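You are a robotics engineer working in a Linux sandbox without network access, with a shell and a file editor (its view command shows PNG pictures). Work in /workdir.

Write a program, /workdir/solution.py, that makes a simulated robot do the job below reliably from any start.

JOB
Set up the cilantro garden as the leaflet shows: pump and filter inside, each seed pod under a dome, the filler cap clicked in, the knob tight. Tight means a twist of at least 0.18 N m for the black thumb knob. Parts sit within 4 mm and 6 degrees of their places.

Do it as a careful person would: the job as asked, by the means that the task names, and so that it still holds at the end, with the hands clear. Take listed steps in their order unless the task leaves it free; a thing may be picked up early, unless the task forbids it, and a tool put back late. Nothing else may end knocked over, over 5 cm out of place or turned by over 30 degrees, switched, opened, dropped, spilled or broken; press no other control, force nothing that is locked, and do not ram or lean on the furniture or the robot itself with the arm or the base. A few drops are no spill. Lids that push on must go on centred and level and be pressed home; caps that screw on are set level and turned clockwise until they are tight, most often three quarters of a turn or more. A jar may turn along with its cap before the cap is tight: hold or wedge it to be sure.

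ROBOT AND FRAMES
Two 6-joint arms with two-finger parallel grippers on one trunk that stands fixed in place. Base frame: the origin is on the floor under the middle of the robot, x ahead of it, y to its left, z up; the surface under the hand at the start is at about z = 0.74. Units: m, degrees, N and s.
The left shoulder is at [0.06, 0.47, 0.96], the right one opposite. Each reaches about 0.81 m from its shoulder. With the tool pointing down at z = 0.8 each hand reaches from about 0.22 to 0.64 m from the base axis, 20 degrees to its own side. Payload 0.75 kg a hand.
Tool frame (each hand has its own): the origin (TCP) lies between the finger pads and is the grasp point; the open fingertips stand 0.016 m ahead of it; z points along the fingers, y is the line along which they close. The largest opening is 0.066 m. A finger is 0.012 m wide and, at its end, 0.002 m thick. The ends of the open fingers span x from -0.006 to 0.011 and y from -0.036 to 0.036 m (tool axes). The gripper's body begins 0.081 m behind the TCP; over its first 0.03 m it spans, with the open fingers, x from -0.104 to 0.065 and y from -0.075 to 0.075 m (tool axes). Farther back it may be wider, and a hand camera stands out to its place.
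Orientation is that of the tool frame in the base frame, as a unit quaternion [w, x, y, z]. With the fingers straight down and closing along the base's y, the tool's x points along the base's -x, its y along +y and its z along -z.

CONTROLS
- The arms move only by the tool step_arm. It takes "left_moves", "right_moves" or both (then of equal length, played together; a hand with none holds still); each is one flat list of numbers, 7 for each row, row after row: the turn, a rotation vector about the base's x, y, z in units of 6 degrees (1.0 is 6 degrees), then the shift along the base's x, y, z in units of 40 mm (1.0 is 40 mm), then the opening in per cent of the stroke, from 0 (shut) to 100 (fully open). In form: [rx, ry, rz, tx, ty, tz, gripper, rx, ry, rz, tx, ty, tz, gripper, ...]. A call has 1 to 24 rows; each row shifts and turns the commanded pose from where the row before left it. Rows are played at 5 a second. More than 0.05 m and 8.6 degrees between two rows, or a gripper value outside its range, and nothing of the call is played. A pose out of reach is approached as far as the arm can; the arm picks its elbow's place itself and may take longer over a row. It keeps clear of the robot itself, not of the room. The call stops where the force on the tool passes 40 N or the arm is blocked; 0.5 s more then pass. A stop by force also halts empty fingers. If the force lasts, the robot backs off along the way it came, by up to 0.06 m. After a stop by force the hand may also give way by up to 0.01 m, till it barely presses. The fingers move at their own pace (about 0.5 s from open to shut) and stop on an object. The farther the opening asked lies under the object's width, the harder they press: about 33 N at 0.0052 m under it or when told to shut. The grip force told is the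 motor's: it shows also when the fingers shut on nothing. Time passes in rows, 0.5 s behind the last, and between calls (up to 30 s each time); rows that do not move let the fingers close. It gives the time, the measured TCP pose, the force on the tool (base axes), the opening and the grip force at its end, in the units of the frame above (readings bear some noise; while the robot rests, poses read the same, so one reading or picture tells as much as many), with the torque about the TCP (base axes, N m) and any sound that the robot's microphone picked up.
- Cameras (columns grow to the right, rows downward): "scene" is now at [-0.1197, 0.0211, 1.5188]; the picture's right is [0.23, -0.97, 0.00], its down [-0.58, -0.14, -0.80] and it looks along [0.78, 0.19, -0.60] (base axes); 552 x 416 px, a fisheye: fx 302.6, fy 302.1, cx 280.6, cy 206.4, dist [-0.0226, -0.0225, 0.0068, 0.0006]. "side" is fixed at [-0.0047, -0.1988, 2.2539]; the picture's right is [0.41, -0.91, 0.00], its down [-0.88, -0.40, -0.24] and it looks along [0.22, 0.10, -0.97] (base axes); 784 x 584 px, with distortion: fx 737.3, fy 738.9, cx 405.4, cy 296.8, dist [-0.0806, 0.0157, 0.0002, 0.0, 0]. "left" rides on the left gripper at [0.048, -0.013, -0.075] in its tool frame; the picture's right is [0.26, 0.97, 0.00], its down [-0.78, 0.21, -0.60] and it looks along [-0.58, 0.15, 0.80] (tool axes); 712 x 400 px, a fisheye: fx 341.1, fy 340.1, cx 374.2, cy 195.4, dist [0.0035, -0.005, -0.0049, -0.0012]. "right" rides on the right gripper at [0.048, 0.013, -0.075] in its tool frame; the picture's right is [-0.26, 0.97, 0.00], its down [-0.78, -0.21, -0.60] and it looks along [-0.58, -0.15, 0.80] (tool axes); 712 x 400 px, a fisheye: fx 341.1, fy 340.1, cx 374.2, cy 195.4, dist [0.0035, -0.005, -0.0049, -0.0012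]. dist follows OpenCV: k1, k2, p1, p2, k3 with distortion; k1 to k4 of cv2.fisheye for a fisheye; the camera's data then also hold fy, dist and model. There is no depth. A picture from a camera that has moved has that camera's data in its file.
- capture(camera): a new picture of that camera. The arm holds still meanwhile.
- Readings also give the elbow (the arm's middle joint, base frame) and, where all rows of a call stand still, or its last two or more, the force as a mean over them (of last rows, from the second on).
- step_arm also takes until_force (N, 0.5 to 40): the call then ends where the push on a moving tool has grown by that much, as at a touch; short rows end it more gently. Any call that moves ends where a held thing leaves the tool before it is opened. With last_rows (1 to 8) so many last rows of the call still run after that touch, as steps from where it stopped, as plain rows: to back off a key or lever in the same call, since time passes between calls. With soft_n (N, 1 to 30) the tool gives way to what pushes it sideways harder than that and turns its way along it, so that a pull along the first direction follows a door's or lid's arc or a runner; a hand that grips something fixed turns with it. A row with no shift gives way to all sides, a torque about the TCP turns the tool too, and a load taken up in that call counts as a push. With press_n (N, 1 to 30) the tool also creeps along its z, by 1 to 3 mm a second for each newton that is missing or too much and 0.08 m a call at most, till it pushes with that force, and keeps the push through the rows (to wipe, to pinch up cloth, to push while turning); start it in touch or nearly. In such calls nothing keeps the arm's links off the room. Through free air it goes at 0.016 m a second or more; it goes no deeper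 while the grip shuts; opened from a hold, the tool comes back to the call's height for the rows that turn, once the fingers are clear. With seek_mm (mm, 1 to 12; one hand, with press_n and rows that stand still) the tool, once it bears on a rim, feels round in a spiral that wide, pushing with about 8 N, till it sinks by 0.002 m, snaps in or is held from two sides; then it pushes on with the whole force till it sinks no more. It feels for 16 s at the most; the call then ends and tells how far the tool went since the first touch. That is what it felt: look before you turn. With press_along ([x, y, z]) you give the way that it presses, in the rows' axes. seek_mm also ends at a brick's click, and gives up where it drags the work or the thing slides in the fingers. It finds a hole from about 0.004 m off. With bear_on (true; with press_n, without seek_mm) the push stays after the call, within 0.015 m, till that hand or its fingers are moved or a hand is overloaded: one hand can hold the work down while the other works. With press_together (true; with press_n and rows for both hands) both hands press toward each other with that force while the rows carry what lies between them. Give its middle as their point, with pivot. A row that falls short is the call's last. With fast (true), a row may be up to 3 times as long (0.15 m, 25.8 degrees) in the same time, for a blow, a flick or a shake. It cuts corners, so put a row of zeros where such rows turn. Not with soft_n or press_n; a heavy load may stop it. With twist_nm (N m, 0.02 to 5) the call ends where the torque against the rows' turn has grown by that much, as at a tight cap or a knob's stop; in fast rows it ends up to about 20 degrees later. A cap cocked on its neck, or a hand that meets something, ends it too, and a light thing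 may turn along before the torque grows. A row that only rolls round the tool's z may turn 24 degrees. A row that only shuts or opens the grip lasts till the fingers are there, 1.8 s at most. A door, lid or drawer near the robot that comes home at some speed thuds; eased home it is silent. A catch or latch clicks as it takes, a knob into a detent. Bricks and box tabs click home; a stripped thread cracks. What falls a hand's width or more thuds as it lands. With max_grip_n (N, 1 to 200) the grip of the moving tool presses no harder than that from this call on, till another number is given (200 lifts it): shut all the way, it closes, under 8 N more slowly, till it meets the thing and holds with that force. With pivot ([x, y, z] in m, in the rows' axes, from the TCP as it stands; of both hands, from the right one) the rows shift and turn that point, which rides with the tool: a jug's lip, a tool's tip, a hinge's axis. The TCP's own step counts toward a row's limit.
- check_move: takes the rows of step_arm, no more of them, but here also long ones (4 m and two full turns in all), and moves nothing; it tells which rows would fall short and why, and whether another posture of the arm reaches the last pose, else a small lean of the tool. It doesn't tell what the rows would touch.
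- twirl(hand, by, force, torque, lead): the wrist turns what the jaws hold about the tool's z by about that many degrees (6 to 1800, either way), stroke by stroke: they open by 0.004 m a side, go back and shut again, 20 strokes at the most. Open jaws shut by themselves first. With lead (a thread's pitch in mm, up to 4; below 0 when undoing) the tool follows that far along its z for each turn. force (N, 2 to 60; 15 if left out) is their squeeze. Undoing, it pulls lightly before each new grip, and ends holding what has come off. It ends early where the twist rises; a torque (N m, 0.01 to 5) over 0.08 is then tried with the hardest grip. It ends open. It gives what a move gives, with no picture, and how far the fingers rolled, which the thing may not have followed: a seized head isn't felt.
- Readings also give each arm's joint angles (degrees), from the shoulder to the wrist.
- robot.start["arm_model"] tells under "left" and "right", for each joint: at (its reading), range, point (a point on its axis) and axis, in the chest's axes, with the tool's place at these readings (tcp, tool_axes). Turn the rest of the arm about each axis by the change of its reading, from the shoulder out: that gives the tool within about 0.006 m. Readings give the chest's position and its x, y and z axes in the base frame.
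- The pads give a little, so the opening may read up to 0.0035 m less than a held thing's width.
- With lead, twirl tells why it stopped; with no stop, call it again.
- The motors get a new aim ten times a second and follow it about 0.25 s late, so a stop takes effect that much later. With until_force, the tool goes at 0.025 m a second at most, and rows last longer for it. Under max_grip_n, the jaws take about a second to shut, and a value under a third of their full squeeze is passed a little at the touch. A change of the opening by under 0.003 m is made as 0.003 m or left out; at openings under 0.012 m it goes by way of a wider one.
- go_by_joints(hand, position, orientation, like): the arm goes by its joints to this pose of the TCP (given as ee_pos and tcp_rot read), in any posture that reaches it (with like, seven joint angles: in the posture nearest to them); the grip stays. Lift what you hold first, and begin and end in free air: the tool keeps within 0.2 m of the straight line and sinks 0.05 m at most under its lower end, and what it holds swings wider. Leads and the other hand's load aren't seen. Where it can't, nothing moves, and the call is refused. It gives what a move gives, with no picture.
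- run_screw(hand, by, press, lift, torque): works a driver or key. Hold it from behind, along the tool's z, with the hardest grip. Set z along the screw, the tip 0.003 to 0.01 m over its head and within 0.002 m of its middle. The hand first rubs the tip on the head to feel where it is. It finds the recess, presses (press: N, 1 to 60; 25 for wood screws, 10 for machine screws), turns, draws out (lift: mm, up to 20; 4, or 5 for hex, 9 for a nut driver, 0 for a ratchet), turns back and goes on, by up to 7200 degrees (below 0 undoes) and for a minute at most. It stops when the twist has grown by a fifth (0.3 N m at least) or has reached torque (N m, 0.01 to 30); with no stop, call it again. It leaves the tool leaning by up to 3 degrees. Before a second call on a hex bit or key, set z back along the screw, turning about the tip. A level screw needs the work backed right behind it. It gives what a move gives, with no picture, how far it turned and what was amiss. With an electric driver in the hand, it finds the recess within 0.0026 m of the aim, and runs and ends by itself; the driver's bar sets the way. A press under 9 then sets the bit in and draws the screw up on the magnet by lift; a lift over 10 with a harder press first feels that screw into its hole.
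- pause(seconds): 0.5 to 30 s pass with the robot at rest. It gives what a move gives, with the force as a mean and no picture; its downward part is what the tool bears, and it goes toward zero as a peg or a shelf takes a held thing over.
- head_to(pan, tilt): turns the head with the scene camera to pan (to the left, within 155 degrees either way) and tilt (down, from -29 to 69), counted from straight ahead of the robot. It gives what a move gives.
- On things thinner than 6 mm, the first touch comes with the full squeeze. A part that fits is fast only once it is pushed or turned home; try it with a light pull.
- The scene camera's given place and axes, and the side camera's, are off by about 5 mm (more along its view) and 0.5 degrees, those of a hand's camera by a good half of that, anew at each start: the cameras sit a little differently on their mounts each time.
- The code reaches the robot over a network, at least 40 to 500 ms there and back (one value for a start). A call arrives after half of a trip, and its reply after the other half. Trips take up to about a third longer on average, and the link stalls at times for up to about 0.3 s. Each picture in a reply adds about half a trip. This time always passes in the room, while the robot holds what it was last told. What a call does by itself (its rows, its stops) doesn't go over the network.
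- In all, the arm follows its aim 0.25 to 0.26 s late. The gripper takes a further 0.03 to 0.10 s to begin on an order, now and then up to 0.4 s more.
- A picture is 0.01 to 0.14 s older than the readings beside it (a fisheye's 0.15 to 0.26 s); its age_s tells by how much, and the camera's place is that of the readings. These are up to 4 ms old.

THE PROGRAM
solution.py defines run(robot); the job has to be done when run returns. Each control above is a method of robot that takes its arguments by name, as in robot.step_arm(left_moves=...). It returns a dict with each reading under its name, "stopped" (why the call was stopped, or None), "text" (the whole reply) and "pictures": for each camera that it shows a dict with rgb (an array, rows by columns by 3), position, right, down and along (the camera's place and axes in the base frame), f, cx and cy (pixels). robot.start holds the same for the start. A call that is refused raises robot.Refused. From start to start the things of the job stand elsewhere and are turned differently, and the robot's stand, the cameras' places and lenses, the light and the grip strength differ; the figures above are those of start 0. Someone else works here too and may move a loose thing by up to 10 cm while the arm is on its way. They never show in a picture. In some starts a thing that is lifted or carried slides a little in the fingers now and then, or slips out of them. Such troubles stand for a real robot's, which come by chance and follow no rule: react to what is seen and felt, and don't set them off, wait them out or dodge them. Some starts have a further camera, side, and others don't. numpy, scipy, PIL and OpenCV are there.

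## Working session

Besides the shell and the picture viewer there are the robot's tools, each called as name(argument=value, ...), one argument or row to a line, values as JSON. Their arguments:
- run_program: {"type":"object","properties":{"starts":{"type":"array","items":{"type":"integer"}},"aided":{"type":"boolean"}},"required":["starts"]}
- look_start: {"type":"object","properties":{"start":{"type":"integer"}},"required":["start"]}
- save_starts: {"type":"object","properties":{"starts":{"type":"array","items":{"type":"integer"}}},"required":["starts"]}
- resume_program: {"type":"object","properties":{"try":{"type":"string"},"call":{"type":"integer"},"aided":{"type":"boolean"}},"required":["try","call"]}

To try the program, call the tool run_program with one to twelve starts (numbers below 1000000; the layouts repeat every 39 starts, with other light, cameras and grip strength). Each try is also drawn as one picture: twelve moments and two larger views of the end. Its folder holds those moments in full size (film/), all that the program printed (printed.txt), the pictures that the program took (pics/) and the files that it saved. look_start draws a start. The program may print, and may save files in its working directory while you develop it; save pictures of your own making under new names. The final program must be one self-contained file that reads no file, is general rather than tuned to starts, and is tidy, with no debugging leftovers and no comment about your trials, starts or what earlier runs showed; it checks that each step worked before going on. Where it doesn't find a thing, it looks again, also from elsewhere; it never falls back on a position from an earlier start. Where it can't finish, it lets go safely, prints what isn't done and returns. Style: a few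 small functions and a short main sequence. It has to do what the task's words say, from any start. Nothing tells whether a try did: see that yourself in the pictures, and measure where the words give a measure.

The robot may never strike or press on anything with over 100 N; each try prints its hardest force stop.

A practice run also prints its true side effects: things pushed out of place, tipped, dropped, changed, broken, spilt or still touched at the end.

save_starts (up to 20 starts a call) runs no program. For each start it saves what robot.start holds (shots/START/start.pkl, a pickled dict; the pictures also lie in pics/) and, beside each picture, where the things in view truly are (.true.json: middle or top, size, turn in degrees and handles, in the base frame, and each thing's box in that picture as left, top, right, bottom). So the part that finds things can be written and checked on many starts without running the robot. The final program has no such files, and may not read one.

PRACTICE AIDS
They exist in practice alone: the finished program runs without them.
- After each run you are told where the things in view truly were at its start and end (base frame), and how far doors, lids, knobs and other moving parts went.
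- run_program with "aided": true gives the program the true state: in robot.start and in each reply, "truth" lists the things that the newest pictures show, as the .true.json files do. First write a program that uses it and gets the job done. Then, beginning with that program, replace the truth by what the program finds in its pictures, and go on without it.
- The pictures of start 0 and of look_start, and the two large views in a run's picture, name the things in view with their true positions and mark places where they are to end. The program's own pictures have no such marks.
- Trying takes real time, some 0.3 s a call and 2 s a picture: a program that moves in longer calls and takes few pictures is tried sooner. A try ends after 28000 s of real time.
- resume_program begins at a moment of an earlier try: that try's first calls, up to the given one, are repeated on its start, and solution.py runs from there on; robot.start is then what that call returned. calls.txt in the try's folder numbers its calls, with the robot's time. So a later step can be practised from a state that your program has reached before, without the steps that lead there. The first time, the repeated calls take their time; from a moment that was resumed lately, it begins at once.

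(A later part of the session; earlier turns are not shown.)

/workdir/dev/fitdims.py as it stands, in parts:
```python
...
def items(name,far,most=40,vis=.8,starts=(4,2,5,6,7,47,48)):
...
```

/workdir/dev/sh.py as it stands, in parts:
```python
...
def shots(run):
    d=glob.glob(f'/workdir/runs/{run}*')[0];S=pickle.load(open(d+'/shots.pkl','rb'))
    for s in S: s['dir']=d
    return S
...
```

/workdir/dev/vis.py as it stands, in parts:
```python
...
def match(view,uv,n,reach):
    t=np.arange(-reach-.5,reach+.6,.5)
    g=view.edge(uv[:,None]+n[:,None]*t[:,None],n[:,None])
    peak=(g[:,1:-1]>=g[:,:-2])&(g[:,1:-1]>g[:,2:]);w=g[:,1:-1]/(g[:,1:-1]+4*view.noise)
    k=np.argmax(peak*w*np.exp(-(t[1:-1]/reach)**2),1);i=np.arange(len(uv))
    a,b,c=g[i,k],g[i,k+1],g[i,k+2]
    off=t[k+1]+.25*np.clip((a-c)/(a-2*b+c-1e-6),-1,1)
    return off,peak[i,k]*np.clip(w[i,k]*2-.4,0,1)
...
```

```bash
cd /workdir/runs; for s in 40 41 42 43 44 45 46 49 86 87; do echo "-- $s"; grep -E "^ *[0-9]+ +[0-9]+ (in +dome|seat +dome)|Trouble: the dome" 031_start$s/log.txt | sed -E 's/to aim \([^)]*\)//; s/ +/ /g; s/dome to home//; s/\| [^)]*\)//; s/F \[.*//' | awk '{ if ($3=="seat") printf "S%s\n", $NF; else if ($1=="Trouble:") print "TROUBLE"; else printf "%s%s,%s,%s g%s; ", $1, $4,$5,$6,$8 }'; done
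```

```text
-- 40
-- 41
467(0.2,-0.6,0.1 g48.0; 468(0.5,-0.0,-0.0 g48.0; S3.6
490(-1.1,-0.3,2.7 g44.9; 491(-1.7,-0.3,-0.7 g47.2; S1.7
510(2.4,-0.1,1.9 g45.2; 511(2.3,-0.1,-0.6 g47.6; S2.3
532(-0.5,-0.7,4.3 g45.6; 533(-0.1,-0.9,1.1 g45.6; S1.3
-- 42
463(0.8,1.2,0.7 g47.6; 464(0.9,0.1,-0.3 g47.6; S0.5
481(-0.3,0.8,0.7 g45.2; 482(-0.1,1.0,-0.8 g45.2; S0.9
503(1.4,-0.2,9.2 g44.7; 510(1.2,0.2,8.6 g44.7; 518(-0.9,-0.1,9.5 g44.7; 526(0.5,-0.2,8.6 g44.7; TROUBLE
554(-1.0,-0.7,6.8 g45.2; 555(-1.2,-0.7,-0.1 g47.3; S3.1
576(-2.9,-0.8,0.5 g45.8; 577(-2.7,-0.6,-0.8 g45.8; S0.8
-- 43
433(1.4,1.6,6.8 g45.0; 434(0.4,1.3,-1.4 g47.3; S1.4
455(7.1,3.4,10.3 g44.9; 463(1.6,1.5,8.2 g45.0; 468(1.4,-1.4,1.4 g47.3; 469(1.0,0.5,1.0 g47.3; S2.1
490(-4.4,-2.3,9.0 g47.4; 497(0.4,-4.7,13.8 g47.3; 505(12.5,12.9,12.6 g47.3; 511(1.2,-3.8,12.9 g47.4; TROUBLE
541(-3.5,3.0,9.8 g44.9; 549(1.8,-0.2,14.1 g44.5; 557(1.6,2.2,14.8 g44.7; 565(4.1,0.4,6.1 g44.9; 566(4.2,0.7,5.1 g44.9; TROUBLE
597(-0.7,1.6,2.6 g45.1; 598(-0.0,1.4,-0.3 g45.1; S1.1
619(0.7,-4.1,4.4 g45.0; 620(2.4,-2.6,4.0 g45.1; S2.4
-- 44
413(-0.1,-1.7,2.4 g45.3; 414(-0.4,-1.8,0.5 g45.0; S1.3
437(-0.4,-0.4,0.4 g47.4; 438(0.1,-1.1,0.3 g47.4; S3.7
456(0.0,-0.8,0.3 g45.6; 457(-0.8,-0.8,-1.4 g47.7; S2.2
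480(-2.2,-1.2,0.2 g47.1; 481(-1.0,-0.4,-0.2 g48.0; S0.6
-- 45
415(1.5,-0.9,0.3 g47.4; 416(0.5,-0.0,-0.5 g47.8; S1.6
435(-1.0,-0.1,2.9 g46.1; 436(-0.8,-0.5,0.3 g47.4; S1.8
457(0.9,-0.7,2.5 g45.1; 458(1.3,-0.6,0.8 g47.4; S1.8
477(0.0,-1.9,2.9 g45.3; 478(2.1,-1.7,2.9 g45.3; S3.5
-- 46
560(-0.9,-0.0,4.4 g45.5; 561(-1.4,-0.4,0.7 g45.0; S1.0
581(1.8,0.0,-0.1 g47.3; 582(1.9,0.6,-0.2 g47.3; S2.8
603(2.2,1.5,3.5 g45.2; 604(0.3,2.1,3.0 g45.2; S1.5
626(0.2,-1.3,7.5 g45.8; 627(-0.3,-1.3,-1.3 g48.1; S1.9
-- 49
407(2.1,-0.3,9.0 g45.4; 413(1.1,-0.1,0.7 g47.8; 414(1.0,1.4,-0.1 g47.8; S1.9
437(-1.8,-1.5,2.2 g46.4; 438(-1.9,-0.7,-1.2 g47.8; S1.4
460(-2.2,2.3,3.5 g45.8; 461(-3.1,1.1,3.5 g45.8; S2.6
483(-2.2,-3.5,2.4 g45.4; 484(-1.3,-2.6,2.4 g45.4; S1.4
-- 86
362(1.0,0.5,7.2 g45.2; 363(0.1,1.0,1.3 g45.2; S1.5
382(-1.0,-2.2,0.2 g47.3; 383(-1.7,-0.7,0.0 g47.9; S2.8
404(-0.3,0.5,-0.5 g45.5; 405(-0.1,0.4,-0.9 g45.5; S3.2
TROUBLE
448(-1.2,0.1,6.3 g40.3; 449(-0.7,0.4,6.2 g40.3; 455(0.2,-2.7,5.2 g40.3; 456(1.8,-1.5,4.6 g40.3; S2.9
-- 87
358(1.1,-1.5,9.3 g45.1; 366(0.9,-1.3,8.5 g45.1; 374(1.1,-0.3,8.0 g45.1; 380(1.8,0.7,8.3 g45.1; TROUBLE
409(-2.3,-0.7,0.2 g45.6; 410(-1.1,0.4,-0.5 g45.6; S2.6
433(1.4,-1.3,-1.1 g46.4; 434(1.3,-1.2,-1.1 g47.3; S2.2
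455(0.9,2.7,0.6 g45.4; 456(0.9,1.7,-0.4 g45.6; S2.6
478(3.5,-2.0,7.1 g45.4; 479(5.2,-0.2,6.2 g45.4; 487(3.7,-2.5,7.1 g45.4; 488(4.7,-2.1,6.7 g45.4; 496(2.4,-1.6,6.9 g45.4; 497(3.8,-0.2,6.1 g45.4; 505(2.4,-0.7,6.0 g45.4; 506(3.3,0.3,4.9 g45.4; S2.0
```

```bash
cd /workdir/dev; . ~/.env; grep -E "^ *(49[0-9]|50[0-9]|51[0-9]) .*(hold|locate|over|plan|grip)" ../runs/031_start42/log.txt | cut -c1-130 | head -12;  grep -E "^ *(34[0-9]|35[0-9]|36[0-9]) .*(hold|over|plan|grip)" ../runs/031_start87/log.txt | cut -c1-130; python sh.py 031_start39 490 498 031_start42:506 031_start87:361 s=2.2 c=640x480 k=2
```

```text
 490   988 locate  dome share 0.64 [-0.6 -1.0 -0.5 | 0.0 0.1 0.0]
 494   996 grip    dome right gap 45.8 grip 14.4 [3.0 -0.4 -0.3 | -0.1 -0.7 0.4]
 498  1005 hold    dome share 0.52 [-0.8 0.9 -1.5 | -0.3 0.4 -0.0]
 498  1005 locate  deck share 1.00 [-0.6 0.6 0.9 | 0.1 -0.1 -0.0]
 502  1011 over    dome to home (-4.1 1.6 17.1 | -2.1 -8.4 -0.4) to aim (-1.8 0.9 0.9 | 0.2 0.3 -0.4) gap 44.7 F [2.6 4.9 0. ] 
 506  1018 hold    dome share 0.63 [0.1 0.2 -0.4 | 0.0 -0.0 -0.0]
 506  1018 locate  deck share 0.94 [-0.4 -0.5 1.0 | 0.2 -0.1 -0.0]
 509  1023 over    dome to home (-1.5 1.1 17.4 | -2.1 -8.9 -0.3) to aim (0.8 0.5 0.9 | 0.2 -0.2 -0.3) gap 44.7 F [ 3.   4.9 -0.7] 
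 513  1030 hold    dome share 0.61 [-0.3 -0.2 0.2 | -0.2 0.0 0.0]
 513  1030 locate  deck share 0.95 [-0.5 -0.7 1.1 | 0.1 -0.1 -0.2]
 517  1036 over    dome to home (-2.7 3.2 20.8 | -1.6 -8.4 -0.2) to aim (0.2 2.5 4.5 | 0.7 0.3 -0.3) gap 44.7 F [ 2.   3.  -1.2] 
 341   540 plan    dome <376 -231 740 y1 l0> cost 0.8 ('right', '<379 -229 767 y-149 l180>', 0.0475)
 349   554 grip    dome right gap 45.4 grip 14.9 [-0.1 0.6 -1.0 | 0.1 0.1 0.2]
 353   560 hold    dome share 0.70 [0.9 0.9 -0.4 | -0.6 0.1 -0.0]
 357   564 over    dome to home (1.2 1.7 17.3 | -8.5 2.6 0.4) to aim (0.6 -0.6 0.8 | 0.1 0.2 0.5) gap 45.1 F [0.9 0.3 1.1] 
 361   570 hold    dome share 0.68 [-0.1 -0.0 -0.1 | -0.2 0.1 0.0]
 365   574 over    dome to home (-0.9 1.4 14.8 | -8.8 2.5 0.2) to aim (-1.4 -0.5 -1.8 | -0.1 0.2 0.2) gap 45.1 F [-0.5 -0.1  0.9] 
 369   580 hold    dome share 0.67 [0.1 -0.0 -0.1 | -0.1 -0.1 -0.0]
```

View /workdir/tmp/m.png

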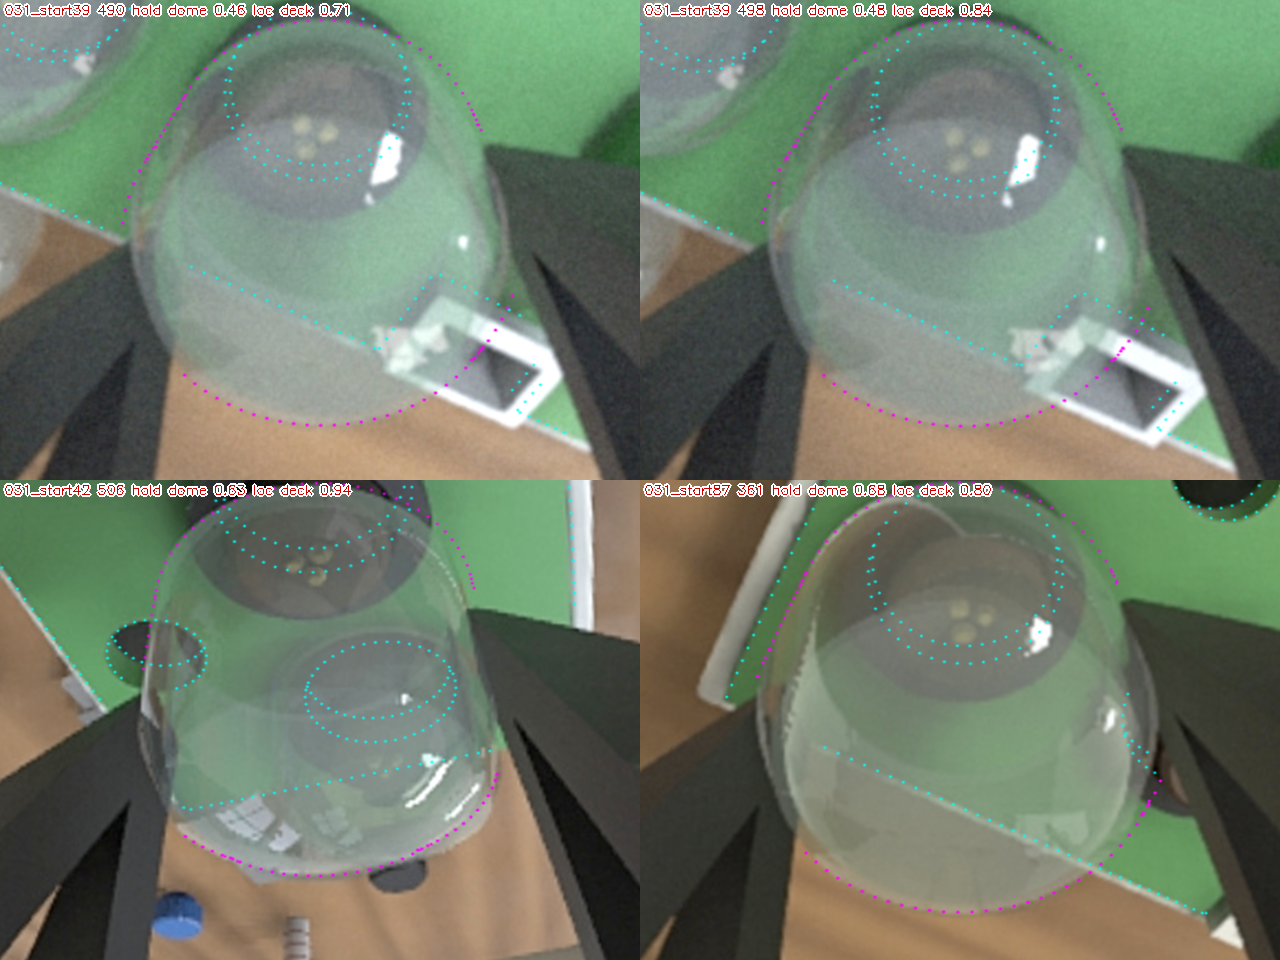

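```bash
cd /workdir/runs; grep -l seek_mm */solution.py | tr '\n' ' '; echo; grep -h -A1 seek_mm */spy.txt | cut -c1-100,300-900 | head -8; echo; for s in 41 43 44 45 46 49 86 87; do echo "-- $s"; grep -E "^ *[0-9]+ +[0-9]+ (in +lamp|seat +(lamp|post)|locate +(post|lamp)|plan +lamp)|Trouble: the l" 031_start$s/log.txt | sed -E 's/to aim \([^)]*\)//; s/ +/ /g; s/to home//;  s/F \[.*//; s/^ ?([0-9]+) [0-9]+/\1/' | grep -v "share 0.00" | cut -c1-100 | head -14; done
```

```text
014_start47/solution.py 015_start47/solution.py 022_start9/solution.py 023_start9/solution.py 
96 188.2 step_arm {'left_moves': 5, 'press_n': 8, 'press_along': [0, 0, -1], 'seek_mm': 4}
    clock: 188.2 | left_ee_pos: [0.319, 0.0402, 0.8022] | left_tcp_rot: [0.003, -0.08, 0.997, -0.014.6, 0.5, 58.3, 67.7] | right_ee_pos: [0.249, -0.4186, 1.1113] | right_tcp_rot: [0.003, 0.0, 1.0, -0.017] | right_force: [0.1, 0.9, 0.4] | right_mean force: [0.06, 0.0, 0.02] | right_torque: [0.01, 0.0, 0.0] | right_finger_gap: 0.0659 | right_grip_force: 0.1 | right_joint angles: [17.1, -29.8, 0.0, 108.0, -1.9, 102.0, 16.7] | left joints allow a turn about the tool's z of: [240.0, -100.0] | the left tool went since the first touch: [-0.0039, 0.0022, -0.0013]
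--
104 213.6 step_arm {'left_moves': 5, 'press_n': 8, 'press_along': [0, 0, -1], 'seek_mm': 4}
    clock: 213.6 | left_ee_pos: [0.3193, 0.04, 0.802] | left_tcp_rot: [0.015, -0.105, 0.994, -0.026], -0.4, 55.4, 71.3] | right_ee_pos: [0.2489, -0.4186, 1.1114] | right_tcp_rot: [0.003, 0.0, 1.0, -0.017] | right_force: [-0.3, 0.7, 0.0] | right_mean force: [0.04, 0.01, 0.05] | right_torque: [-0.01, 0.0, 0.03] | right_finger_gap: 0.0659 | right_grip_force: 0.1 | right_joint angles: [17.1, -29.8, 0.0, 108.0, -1.9, 102.0, 16.7] | left joints allow a turn about the tool's z of: [240.0, -100.0] | the left tool went since the first touch: [-0.0054, 0.0028, -0.0014]
--
112 239.0 step_arm {'left_moves': 5, 'press_n': 8, 'press_along': [0, 0, -1], 'seek_mm': 4}
    clock: 239.0 | left_ee_pos: [0.319, 0.0397, 0.8021] | left_tcp_rot: [0.014, -0.101, 0.995, -0.01.6, -0.6, 56.7, 71.0] | right_ee_pos: [0.2489, -0.4186, 1.1114] | right_tcp_rot: [0.003, 0.0, 1.0, -0.017] | right_force: [0.1, 0.1, 0.3] | right_mean force: [-0.01, -0.03, -0.03] | right_torque: [-0.03, 0.01, 0.01] | right_finger_gap: 0.0659 | right_grip_force: 0.1 | right_joint angles: [17.1, -29.8, 0.0, 108.0, -1.9, 102.0, 16.7] | left joints allow a turn about the tool's z of: [240.0, -100.0] | the left tool went since the first touch: [-0.003, 0.0037, -0.0012]

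-- 41
606 locate post share 0.98 [0.3 1.0 0.3 | -0.2 0.1 -0.1]
627 locate post share 0.83 [0.0 0.3 -1.8 | 0.2 -0.3 -1.0]
627 seat post (-0.0 -0.7 -0.9 | 0.4 -0.2 -0.7) 1.6
627 plan lamp <666 418 740 y98 l0> cost 5.4 ('left', '<670 419 760 y-172 l160>', 0.044)
631 locate post share 0.76 [1.5 1.2 -1.5 | 0.4 -0.9 0.6]
634 locate lamp share 0.63 [0.1 -0.5 2.3 | -0.0 -0.4 0.4]
645 locate post share 0.68 [1.5 1.1 -1.5 | 0.4 -0.9 0.6]
649 in lamp  (1.8 0.9 3.9 | 0.4 -0.3 0.1) gap 43.3 
650 in lamp  (0.1 -2.3 0.6 | -0.3 0.3 -0.3) gap 43.3 
656 locate lamp share 0.58 [2.3 0.3 -0.6 | -0.1 3.1 0.1]
656 locate post share 0.85 [1.1 0.0 -0.7 | 0.2 0.0 -0.6]
656 seat lamp (0.7 -1.1 0.2 | 3.0 0.2 0.7) 2.5
660 locate lamp share 0.90 [1.4 0.5 -1.0 | 0.2 1.4 -0.1]
674 locate lamp share 0.60 [2.2 0.5 -1.0 | 0.2 1.5 0.2]
-- 43
676 locate post share 1.00 [0.3 -0.6 -0.2 | -0.0 -0.0 -0.1]
695 locate post share 0.86 [0.4 -0.5 -0.0 | -0.1 0.4 0.2]
695 seat post (0.3 0.6 -0.6 | -0.3 0.0 0.4) 1.2
695 plan lamp <598 459 740 y-44 l0> cost 2.9 ('left', '<591 452 759 y46 l170>', 0.044)
698 locate post share 0.83 [1.0 1.0 -0.9 | 0.3 -0.1 -0.1]
701 locate lamp share 0.83 [-2.4 -1.1 1.0 | -0.2 0.1 0.2]
715 in lamp  (-1.5 -1.7 5.1 | -0.3 0.6 -0.1) gap 43.3 
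716 in lamp  (-0.1 -0.9 0.3 | 0.3 -0.0 -0.2) gap 43.3 
722 locate lamp share 0.68 [-2.3 1.9 0.1 | -0.6 -2.6 0.1]
722 locate post share 0.43 [-0.1 0.5 -0.6 | -0.2 -0.9 -0.0]
722 seat lamp (-0.8 0.2 0.7 | 1.7 -0.4 0.2) 0.8
744 locate lamp share 0.76 [-2.5 1.8 -0.8 | -0.7 -2.7 -0.0]
757 locate lamp share 0.91 [-2.4 2.1 -0.6 | -0.6 -2.7 0.0]
-- 44
540 locate post share 1.00 [-0.2 -0.2 0.7 | -0.0 0.0 -0.1]
571 locate post share 0.89 [0.1 -0.0 -0.0 | 0.2 -0.1 -0.6]
571 seat post (0.1 0.7 0.3 | -0.0 0.3 -0.7) 0.9
571 plan lamp <540 423 740 y-91 l0> cost 2.7 ('left', '<538 423 760 y179 l180>', 0.044)
575 locate post share 0.57 [-0.3 -1.2 -1.4 | -0.4 -0.1 -1.2]
578 locate lamp share 0.87 [-1.3 -1.5 2.3 | 0.5 -0.0 0.2]
593 in lamp  (1.1 -1.4 16.7 | 0.4 -0.6 0.2) gap 43.7 
602 in lamp  (0.7 -1.7 16.8 | 0.4 -0.5 -0.3) gap 43.4 
611 in lamp  (-2.2 -3.4 3.3 | -0.7 0.7 -0.1) gap 43.4 
612 in lamp  (-1.3 -2.6 0.8 | 0.0 -0.2 0.0) gap 43.4 
618 locate lamp share 0.93 [-3.4 1.4 -0.2 | -0.7 -3.1 0.1]
618 locate post share 0.69 [-1.3 0.1 -0.2 | -0.4 -1.1 -0.2]
618 seat lamp (-0.4 0.7 0.1 | 2.1 -0.1 0.3) 1.4
622 locate lamp share 0.48 [-3.7 0.6 -0.8 | -0.3 0.4 0.1]
-- 45
557 locate post share 0.99 [-0.7 0.4 0.5 | -0.2 0.0 0.1]
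578 locate post share 0.87 [0.5 0.3 -2.0 | 0.3 0.1 -0.8]
578 seat post (0.3 0.7 -2.2 | 0.0 -0.3 -0.7) 2.3
578 plan lamp <638 470 740 y-71 l0> cost 3.8 ('left', '<585 497 759 y-71 l180>', 0.051)
581 locate post share 0.64 [-0.4 0.6 0.0 | 0.2 0.0 -0.0]
585 locate lamp share 0.61 [-5.1 -1.3 0.9 | 0.5 0.2 -0.3]
601 in lamp  (2.4 0.3 2.6 | 0.4 -1.2 -0.0) gap 51.5 
602 in lamp  (-0.2 -0.4 -3.3 | 0.1 -0.1 0.0) gap 51.5 
608 locate lamp share 0.95 [2.2 0.1 0.4 | 1.7 3.1 0.2]
608 seat lamp (0.1 -2.2 0.4 | 3.1 -1.7 0.2) 2.9
612 locate lamp share 0.80 [2.0 0.2 -2.7 | 0.7 0.9 0.0]
626 locate lamp share 0.60 [3.0 -0.3 -2.9 | 0.8 1.0 0.1]
-- 46
70 locate post share 1.00 [-0.1 -0.0 0.8 | 0.0 0.0 0.0]
697 locate post share 0.81 [1.2 -1.6 0.2 | 0.3 -0.2 -0.1]
720 locate post share 0.76 [2.0 -0.8 -1.7 | 0.2 -0.9 -1.8]
720 seat post (0.6 2.5 -0.9 | 0.9 0.2 -1.7) 1.7
720 plan lamp <636 169 740 y-99 l0> cost 6.4 ('left', '<625 171 758 y-9 l160>', 0.044)
723 locate post share 0.62 [-0.3 1.5 -0.4 | 0.9 -0.3 -0.5]
726 locate lamp share 0.74 [-2.5 -0.9 1.1 | 0.0 0.2 0.3]
744 in lamp  (5.1 -8.8 10.3 | -0.3 -0.2 -0.9) gap 43.7 
745 in lamp  (2.9 -9.3 -15.3 | -1.4 1.7 -0.7) gap 43.4 
751 locate lamp share 0.42 [3.7 -3.8 1.0 | 1.5 -0.0 -0.9]
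754 locate lamp share 0.20 [7.8 -2.6 -0.4 | -1.4 0.6 -1.3]
754 locate post share 0.66 [-0.8 0.1 0.1 | 0.6 -0.6 0.3]
757 locate lamp share 0.33 [-2.8 5.5 0.3 | 0.7 0.3 1.9]
757 locate post share 0.53 [-0.4 -1.6 0.1 | -0.4 -0.5 -0.6]
-- 49
537 locate post share 0.95 [0.1 -0.3 0.4 | -0.0 0.0 -0.2]
560 locate post share 0.84 [-0.8 0.6 -1.4 | 0.2 0.1 -0.3]
560 seat post (-0.0 1.7 -0.6 | -0.0 -0.1 -0.3) 1.8
560 plan lamp <524 334 740 y-91 l0> cost 2.6 ('left', '<522 334 760 y179 l180>', 0.044)
563 locate post share 0.87 [-0.6 -0.0 -1.4 | 0.1 0.1 -2.1]
567 locate lamp share 0.90 [-1.2 -0.9 2.0 | 0.4 0.1 0.0]
581 in lamp  (1.1 -0.6 3.6 | 0.1 -0.3 -0.7) gap 43.4 
582 in lamp  (-0.6 -2.7 0.8 | -0.3 0.4 -0.5) gap 43.4 
588 locate lamp share 0.93 [2.4 -0.4 -0.0 | -0.2 3.1 0.0]
588 locate post share 0.62 [-0.6 1.8 -0.1 | 0.7 1.4 -0.3]
588 seat lamp (-0.4 0.6 0.1 | 1.7 1.0 0.3) 1.1
592 locate lamp share 0.82 [2.3 0.4 0.1 | -0.2 3.5 -0.1]
607 locate lamp share 0.80 [2.6 0.0 -0.1 | -0.2 3.6 0.1]
-- 86
515 locate post share 1.00 [0.4 -0.1 0.4 | 0.0 0.0 -0.2]
535 locate post share 0.88 [0.3 0.1 -0.0 | 0.1 0.2 -1.1]
535 seat post (0.1 0.7 -0.2 | -0.3 0.2 -1.1) 1.2
535 plan lamp <670 204 740 y170 l0> cost 1000.0 None
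538 locate lamp share 0.81 [-2.6 -2.3 1.3 | 0.1 0.3 -0.0]
558 plan lamp <499 252 740 y90 l0> cost 2.7 ('left', '<507 252 760 y-180 l180>', 0.044)
562 locate post share 0.85 [-1.6 0.5 -1.6 | 0.1 0.5 -0.8]
566 locate lamp share 0.72 [0.0 -0.0 1.3 | 0.1 -0.4 0.0]
577 locate post share 0.98 [-1.6 0.2 -1.6 | 0.1 0.5 -0.8]
582 in lamp  (0.8 0.1 17.0 | 0.5 -0.2 -0.5) gap 43.4 
586 locate post share 0.86 [-1.7 0.2 -1.5 | 0.1 0.5 -0.8]
591 in lamp  (2.1 0.6 16.9 | 0.6 -1.1 -0.4) gap 43.4 
595 locate post share 0.84 [-1.6 0.4 -1.5 | 0.1 0.5 -0.8]
600 in lamp  (-1.5 0.4 17.0 | 0.2 -0.2 -0.3) gap 43.4 
-- 87
563 locate post share 1.00 [0.3 -1.3 -0.1 | -0.1 0.0 -0.1]
585 locate post share 0.94 [0.7 -0.8 -2.2 | -0.1 0.1 -1.0]
585 seat post (0.5 1.4 -2.5 | -0.2 0.0 -0.8) 3.1
585 plan lamp <478 372 740 y-95 l0> cost 2.6 ('left', '<476 372 760 y175 l180>', 0.044)
589 locate post share 0.66 [0.3 -0.2 -1.6 | -0.2 0.0 -1.4]
592 locate lamp share 0.96 [-1.1 -0.2 0.9 | 0.2 0.2 0.1]
607 in lamp  (0.5 -1.2 17.2 | 0.7 -0.9 -0.2) gap 43.5 
616 in lamp  (1.3 -0.4 17.4 | 0.9 -0.6 -0.4) gap 43.5 
625 in lamp  (-1.1 -0.7 4.0 | -0.3 0.5 -0.2) gap 43.5 
626 in lamp  (-0.9 -0.3 1.2 | 0.2 0.2 -0.1) gap 43.5 
632 locate lamp share 0.94 [-2.4 0.8 -0.2 | 0.2 -3.0 0.1]
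632 locate post share 0.63 [0.1 -0.2 -0.2 | -0.2 -1.2 -0.2]
632 seat lamp (-0.5 0.8 -0.0 | 1.8 0.3 0.3) 1.3
636 locate lamp share 0.40 [-0.7 0.7 -0.2 | 0.4 -1.2 -0.4]
```

```bash
cd /workdir/runs; lg(){ awk -v a=$2 -v b=$3 '{ if ($1+0>0 && $1!="call") n=$1+0; if (n>=a && n<=b) print }' 031_start$1/log.txt | sed -E 's/to aim \([^)]*\)//; s/ +/ /g; s/to home//; s/^ ?([0-9]+) [0-9]+/\1/' | grep -vE "locate (deck|tank)|route" | cut -c1-${4:-110}; }; declare -f lg > /workdir/dev/lg.sh; lg 43 320 412 | grep -E "seat|Trouble|call|plan|in pod"; lg 43 474 590 | grep -vE "over|hold"
```

```text
328 in pod  (-0.7 -1.2 12.6 | -0.3 -0.3 0.0) gap 24.8 F [0.48 0.26 1.34] 
333 seat pod (-1.7 -0.6 0.0 | -0.5 0.2 0.1) 1.7
333 plan pod <378 -396 740 y-32 l0> cost 6.1 ('right', '<385 -400 784 y148 l150>', 0.0255)
349 in pod  (3.6 -0.6 10.8 | 0.1 -0.2 0.5) gap 24.0 F [-0.89 -2.83 3.05] 
354 seat pod (0.3 -1.7 -0.1 | -1.1 1.0 -0.1) 1.4
354 plan pod <620 -380 740 y0 l0> cost 3.4 ('right', '<616 -383 786 y30 l170>', 0.0255)
378 in pod  (10.1 4.1 25.3 | 0.4 -2.4 -0.1) gap 24.0 F [-0.3 3.48 11.34] 
384 in pod  (0.7 3.8 12.5 | 0.1 0.1 0.6) gap 23.8 F [ 0.29 -0.03 2.75] 
395 seat pod (1.8 -1.0 -0.3 | -0.5 -1.0 -0.1) 1.6
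395 plan pod <595 -183 740 y0 l0> cost 4.5 ('right', '<588 -183 785 y0 l160>', 0.0255)
410 in pod  (-0.5 -1.2 11.8 | -0.2 0.2 -0.1) gap 23.8 F [0.06 1.23 4.26] 
474 locate dome share 0.59 [2.5 1.7 0.5 | 0.9 -2.5 -0.0]
474 seat dome (-1.7 2.4 -0.3 | 2.4 0.8 0.0) 2.1
474 step ===== dome cpu 88
474 plan dome <257 -268 740 y1 l0> cost 1.0 ('right', '<262 -266 766 y-149 l170>', 0.0475)
477 locate dome share 0.89 [0.2 0.3 0.4 | 0.0 -0.1 -0.0]
481 grip dome right gap 45.6 grip 13.9 [-0.2 -1.4 -2.1 | -0.4 -0.1 -0.4]
490 in dome  (-4.4 -2.3 9.0 | -0.3 0.4 -0.4) gap 47.4 F [-1.5 1.4 20.5] 
497 in dome  (0.4 -4.7 13.8 | -0.6 -0.6 -0.0) gap 47.3 F [-3. -7.5 17.1] 
505 in dome  (12.5 12.9 12.6 | -0.1 -0.9 1.7) gap 47.3 F [2.1 2.6 6.9] 
511 in dome  (1.2 -3.8 12.9 | -0.2 -0.5 -0.3) gap 47.4 F [-2.6 -6.3 11.8] 
Trouble: the dome did not go in
525 map 22 things
525 step ===== dome cpu 97
525 plan dome <295 -265 740 y21 l0> cost 1.0 ('right', '<292 -265 767 y-9 l180>', 0.0475)
529 locate dome share 0.60 [0.1 0.0 0.7 | 0.0 0.0 0.0]
532 grip dome right gap 45.6 grip 13.7 [-1.7 -0.0 -0.2 | -0.4 0.2 0.6]
541 in dome  (-3.5 3.0 9.8 | 0.7 -0.0 0.3) gap 44.9 F [ 0.8 0. 20.7] 
549 in dome  (1.8 -0.2 14.1 | 0.3 -0.3 -0.2) gap 44.5 F [ 0.4 -2.2 10.7] 
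557 in dome  (1.6 2.2 14.8 | 1.0 -0.6 -0.0) gap 44.7 F [ 0.8 -0.8 10.7] 
565 in dome  (4.1 0.4 6.1 | 0.5 -0.2 -0.3) gap 44.9 F [1.4 3.2 3.4] 
566 in dome  (4.2 0.7 5.1 | 0.7 -0.3 -0.4) gap 44.9 F [-0.73 -1.72 12.47] 
Trouble: the dome did not go in
 call 575 step_arm ['stopped in row 1 (right hand): the force on the tool passed its limit at 40 N (the readin
580 map 22 things
580 step ===== dome cpu 108
580 plan dome <293 -267 740 y142 l0> cost 1.0 ('right', '<290 -266 767 y-8 l180>', 0.0475)
584 locate dome share 0.56 [1.3 1.0 0.7 | 0.0 0.0 -0.0]
588 grip dome right gap 45.6 grip 13.6 [-0.5 -2.0 -0.7 | -0.5 -0.0 0.1]
```

```bash
cd /workdir/dev; . ~/.env; . lg.sh; cd ../runs; lg 43 365 395 | cut -c1-100;  lg 43 410 430; cd ../dev; python -c "
from sh import *
print([s['n'] for s in shots('031_start43') if 365<s['n']<600 and s['tag']=='view'])"; python sh.py 031_start43 395 415 485 493 s=0.9 k=2 raw=1
```

```text
368 hold pod share 0.62 [-0.4 6.0 -0.6 | -3.0 0.2 0.1]
369 over pod  (0.7 -0.2 43.5 | -0.2 0.1 0.3) gap 24.1 F [ 3.4 3.7 -0.7] 
373 hold pod share 0.47 [0.6 2.2 -8.3 | 0.5 -0.1 -0.2]
376 over pod  (-0.1 -0.6 44.6 | -0.2 0.0 -0.0) gap 24.1 F [ 1.1 -0.1 -1.8] 
378 in pod  (10.1 4.1 25.3 | 0.4 -2.4 -0.1) gap 24.0 F [-0.3 3.48 11.34] 
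381 hold pod share 0.43 [1.1 2.1 -0.4 | 1.3 -0.4 -0.3]
382 over pod  (0.2 0.4 44.8 | 0.3 -0.1 -0.3) gap 23.8 F [-1.9 -2.8 0.5] 
384 in pod  (0.7 3.8 12.5 | 0.1 0.1 0.6) gap 23.8 F [ 0.29 -0.03 2.75] 
389 locate pod share 0.31 [-0.7 5.0 0.8 | -1.1 -0.0 0.0]
392 locate pod share 0.40 [-1.9 1.2 0.2 | 0.0 1.7 -0.0]
395 locate pod share 0.43 [-0.5 -1.4 0.7 | -1.2 0.5 -0.1]
395 seat pod (1.8 -1.0 -0.3 | -0.5 -1.0 -0.1) 1.6
395 step ===== pod cpu 81
395 plan pod <595 -183 740 y0 l0> cost 4.5 ('right', '<588 -183 785 y0 l160>', 0.0255)
410 in pod  (-0.5 -1.2 11.8 | -0.2 0.2 -0.1) gap 23.8 F [0.06 1.23 4.26] 
415 locate pod share 0.87 [-0.6 0.4 0.1 | 0.1 -0.1 0.0]
415 seat pod (-0.8 -0.7 -0.8 | 0.2 0.3 -0.2) 1.3
415 step ===== dome cpu 82
415 plan dome <463 -444 740 y-1 l0> cost 0.8 ('right', '<466 -442 767 y-151 l180>', 0.0475)
419 locate dome share 0.72 [-0.8 0.2 -0.0 | -0.0 -0.0 -0.0]
425 grip dome right gap 45.0 grip 13.9 [-1.8 -1.6 0.4 | -0.0 -0.0 -0.2]
429 hold dome share 0.63 [0.6 0.9 -2.6 | 1.5 -0.5 -0.1]
[368, 373, 381, 389, 392, 395, 399, 407, 415, 419, 429, 439, 442, 450, 458, 466, 474, 477, 485, 493, 500, 508, 514, 517, 525, 529, 536, 544, 552, 560, 569, 572, 580, 584, 592]
```

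View /workdir/tmp/m.png

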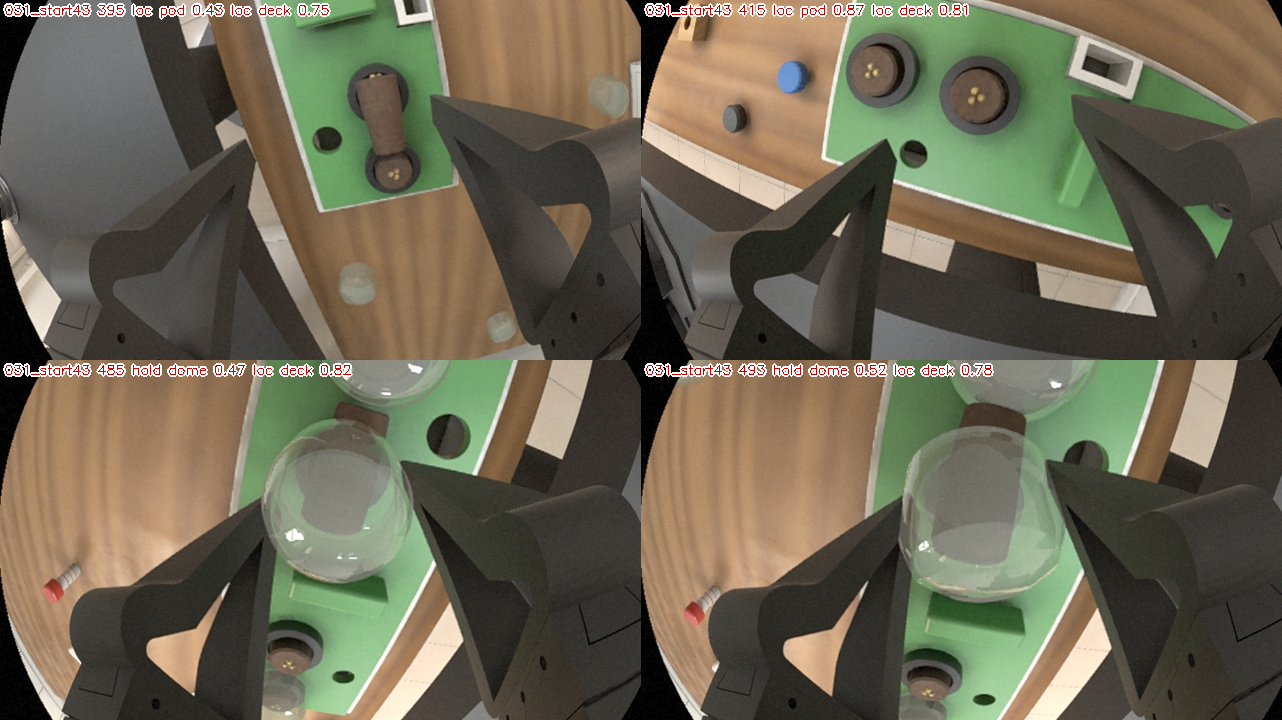

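```bash
cd /workdir/dev; . ~/.env; . lg.sh; cd ../runs; lg 43 354 367 140; cd ../dev;  python sh.py 031_start43 357 368 373 381 s=1.6 k=4 c=330x420
```

```text
354 locate pod share 0.93 [-1.9 -0.7 0.1 | 0.9 1.1 0.1]
354 seat pod (0.3 -1.7 -0.1 | -1.1 1.0 -0.1) 1.4
354 step ===== pod cpu 77
354 plan pod <620 -380 740 y0 l0> cost 3.4 ('right', '<616 -383 786 y30 l170>', 0.0255)
357 locate pod share 0.86 [-0.3 0.4 0.3 | 0.1 0.0 -0.0]
364 grip pod right gap 24.1 grip 13.5 [-0.8 -0.8 1.8 | -0.3 0.1 -0.1]
```

View /workdir/tmp/m.png

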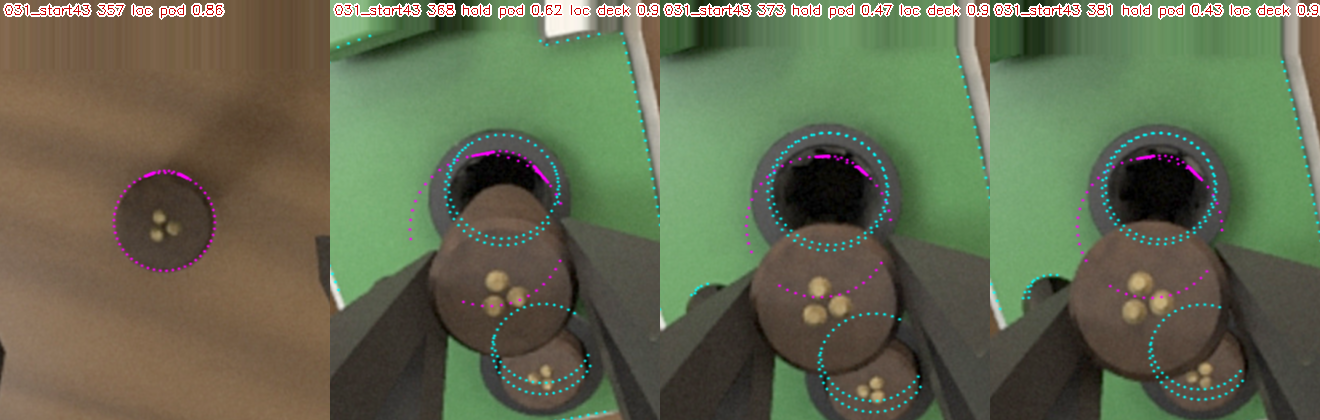

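```bash
cd /workdir/runs; cat > ../dev/stat.py <<'E'
import re,glob,sys,collections,numpy as np
H=collections.defaultdict(list);S=collections.defaultdict(list);L=collections.defaultdict(list);big=[]
for f in sorted(sum((glob.glob(f'/workdir/runs/{p}*/log.txt') for p in sys.argv[1:]),[])):
    run=f.split('/')[-2];lines=open(f).read().split('\n')
    for i,l in enumerate(lines):
        m=re.match(r' *(\d+) +\d+ (hold|locate) +(\w+) share ([\d.]+) \[(.*)\|(.*)\]',l)
        if m:
            n,w,k,s=m[1],m[2],m[3],float(m[4]);d=np.array(m[5].split(),float);r=np.array(m[6].split(),float)
            if w=='hold':
                H[k].append(s)
                if np.linalg.norm(d)>3.5 or np.linalg.norm(r)>4.5: big.append(f'{run[9:]}:{n} {k} {s} {d} {r}')
            elif i+2<len(lines) and ' seat ' in lines[i+2] and k in lines[i+2]: S[k].append(s)
            elif any(' grip ' in x and k in x for x in lines[i+1:i+3]): L[k].append(s)
for nm,D in (('hold',H),('seat',S),('pick',L)):
    print(nm,'; '.join(f'{k} '+'/'.join('%.2f'%x for x in np.percentile(v,[0,10,50])) for k,v in D.items()))
print('\n'.join(big))
E
. ~/.env; python ../dev/stat.py 031
```

```text
hold deck 0.82/0.85/0.87; cap 0.64/0.77/0.86; filter 0.71/0.84/0.88; dome 0.30/0.45/0.59; pump 0.61/0.63/0.73; basket 0.62/0.74/0.83; pod 0.43/0.63/0.81; gauge 0.75/0.86/0.91; post 0.75/0.79/0.87; lamp 0.58/0.68/0.81; knob 0.67/0.68/0.75
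seat pump 0.69/0.72/0.78; filter 0.76/0.77/0.84; deck 0.81/0.82/0.86; basket 0.55/0.61/0.76; pod 0.43/0.75/0.92; dome 0.26/0.50/0.70; gauge 0.93/0.95/0.96; cap 0.83/0.88/0.95; post 0.76/0.82/0.87; lamp 0.58/0.60/0.84
pick deck 0.72/0.73/0.84; cap 0.84/0.85/0.88; filter 0.86/0.92/0.97; dome 0.26/0.52/0.64; pump 0.68/0.69/0.82; basket 0.52/0.67/0.80; pod 0.52/0.59/0.73; gauge 0.79/0.80/0.85; post 0.81/0.95/1.00; lamp 0.61/0.64/0.82; knob 0.68/0.71/0.85
40:385 pod 0.88 [ 2.6 -0.2  3.2] [-0.2 -1.3  0.2]
41:507 dome 0.63 [ 0.9  2.5 -1.3] [ 5.9 -1.   0.2]
42:191 pump 0.66 [ 1.1 -0.1 -4.9] [-0.4 -0.6  0.3]
42:572 dome 0.6 [-0.8 -0.2 -5.3] [-0.9 -0.1 -0. ]
43:368 pod 0.62 [-0.4  6.  -0.6] [-3.   0.2  0.1]
43:373 pod 0.47 [ 0.6  2.2 -8.3] [ 0.5 -0.1 -0.2]
43:493 dome 0.52 [-1.8  3.9  7.7] [-1.  -1.5  0.1]
43:508 dome 0.41 [ 0.1  1.  -3.9] [ 0.3  0.2 -0.1]
43:544 dome 0.46 [-0.4  0.3  6.7] [-1.4 -0.6  0. ]
43:572 dome 0.53 [-1.7  6.   5. ] [-1.3 -0.5  0.1]
43:614 dome 0.7 [-0.1  0.6 -5.6] [-0.2 -0.1 -0. ]
44:322 pod 0.65 [ 1.4  1.3 -4.2] [ 1.3 -2.6  0. ]
44:408 dome 0.68 [ 0.9 -0.3 -3.4] [-1.1  0.8  0. ]
44:550 post 0.82 [-0.7 -0.3 -4. ] [-0.2  0.2 -0. ]
45:452 dome 0.77 [ 0.9  2.3 -0.2] [ 5.  -1.2  0. ]
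45:475 dome 0.75 [-0.6 -0.5 -6.4] [-0.6 -0.3 -0. ]
45:595 lamp 0.88 [0.3 0.8 3.5] [0.1 0.2 0.3]
46:598 dome 0.7 [-0.6  0.5 -7.3] [ 0.6 -0.1  0. ]
49:455 dome 0.7 [-0.2  0.4 -7.1] [-0.5  0.5 -0. ]
49:480 dome 0.63 [-0.6 -0.3 -7.6] [ 0.2  0.1 -0. ]
50:59 deck 0.89 [5.5 0.  0.7] [  0.3 -15.6   0.1]
50:156 pump 0.72 [-0.4  0.2 -5.8] [ 0.  -0.4 -0.1]
86:443 dome 0.44 [-0.6 -2.1  6.6] [-0.2  0.1  0.1]
86:452 dome 0.3 [0.9 0.5 8.4] [-5.6  2.5  0.4]
86:525 post 0.84 [ 2.1 -0.1 -4.2] [-0.6 -0.5  0.8]
86:548 lamp 0.83 [ 0.2 -0.7 -4.3] [ 4.7 -2.2  0.3]
87:111 pump 0.75 [ 0.  -0.4 -3.5] [-0.5  0.1 -0. ]
87:450 dome 0.44 [-3.9  2.9 -3.9] [ 4.4  4.7 -0.4]
```

```bash
cd /workdir/dev; . ~/.env; . lg.sh; cd ../runs; lg 46 720 762 120 | grep -v step; echo; lg 86 600 620 170| grep -v "locate"; cd ../dev;  python sh.py 031_start46 723 737 751 031_start39:657 s=0.9 k=2
```

```text
720 locate post share 0.76 [2.0 -0.8 -1.7 | 0.2 -0.9 -1.8]
720 seat post (0.6 2.5 -0.9 | 0.9 0.2 -1.7) 1.7
720 plan lamp <636 169 740 y-99 l0> cost 6.4 ('left', '<625 171 758 y-9 l160>', 0.044)
723 locate post share 0.62 [-0.3 1.5 -0.4 | 0.9 -0.3 -0.5]
726 locate lamp share 0.74 [-2.5 -0.9 1.1 | 0.0 0.2 0.3]
733 grip lamp left gap 43.4 grip 21.5 [0.6 1.0 1.7 | -0.0 -0.4 -0.1]
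737 hold lamp share 0.86 [-3.1 0.4 1.4 | 0.7 0.5 0.1]
738 locate post share 0.00 [-0.4 1.6 -0.4 | 0.9 -0.3 -0.5]
738 recall [0.0 0.0 0.0 | 0.0 -0.0 -0.0]
743 over lamp  (6.1 -4.8 15.6 | -5.2 6.7 -0.5) gap 43.7 F [5.5 0.7 7.4] 
744 in lamp  (5.1 -8.8 10.3 | -0.3 -0.2 -0.9) gap 43.7 F [ 4.3 -2.5 2.4] 
745 in lamp  (2.9 -9.3 -15.3 | -1.4 1.7 -0.7) gap 43.4 F [ 3.68 -0.03 2.44] 
751 locate lamp share 0.42 [3.7 -3.8 1.0 | 1.5 -0.0 -0.9]
751 locate post share 0.00 [0.0 0.0 0.0 | 0.0 0.0 -0.0]
754 locate lamp share 0.20 [7.8 -2.6 -0.4 | -1.4 0.6 -1.3]
754 locate post share 0.66 [-0.8 0.1 0.1 | 0.6 -0.6 0.3]
757 locate lamp share 0.33 [-2.8 5.5 0.3 | 0.7 0.3 1.9]
757 locate post share 0.53 [-0.4 -1.6 0.1 | -0.4 -0.5 -0.6]
Trouble: the lamp is not seen in its place

600 in lamp  (-1.5 0.4 17.0 | 0.2 -0.2 -0.3) gap 43.4 F [ 4. -6.2 -1.8] 
603 hold lamp share 0.71 [0.1 0.0 -0.0 | 0.0 0.0 0.0]
604 recall [0.6 -0.5 -0.0 | -0.0 0.0 0.1]
608 over lamp  (-0.4 0.3 7.1 | -5.2 7.9 -0.2) gap 43.4 F [ 2.2 -3.6 0.3] 
 call 609 step_arm ['left hand out of reach, approached as far as the arm can: row 1 (row 1: the arm is stretched; short by 0.004 m and 1.0 degrees)'] {}
609 in lamp  (-0.7 0.1 12.4 | -5.0 7.6 -0.2) gap 43.4 F [-0.8 2.4 -2.3] 
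 call 610 step_arm ['left hand out of reach, approached as far as the arm can: row 1 (row 1: the arm is stretched; short by 0.004 m and 1.0 degrees)'] {}
Trouble: the lamp did not go in
 call 611 step_arm ['stopped in row 7 (left hand): the arm was blocked; the commanded pose is now the measured one'] {}
Trouble: the left arm was stopped on its way: stopped in row 7 (left hand): the arm was blocked; the commanded pose is now the measured one
616 hold lamp share 0.68 [0.3 0.3 -0.1 | 0.8 -0.6 -0.9]
```

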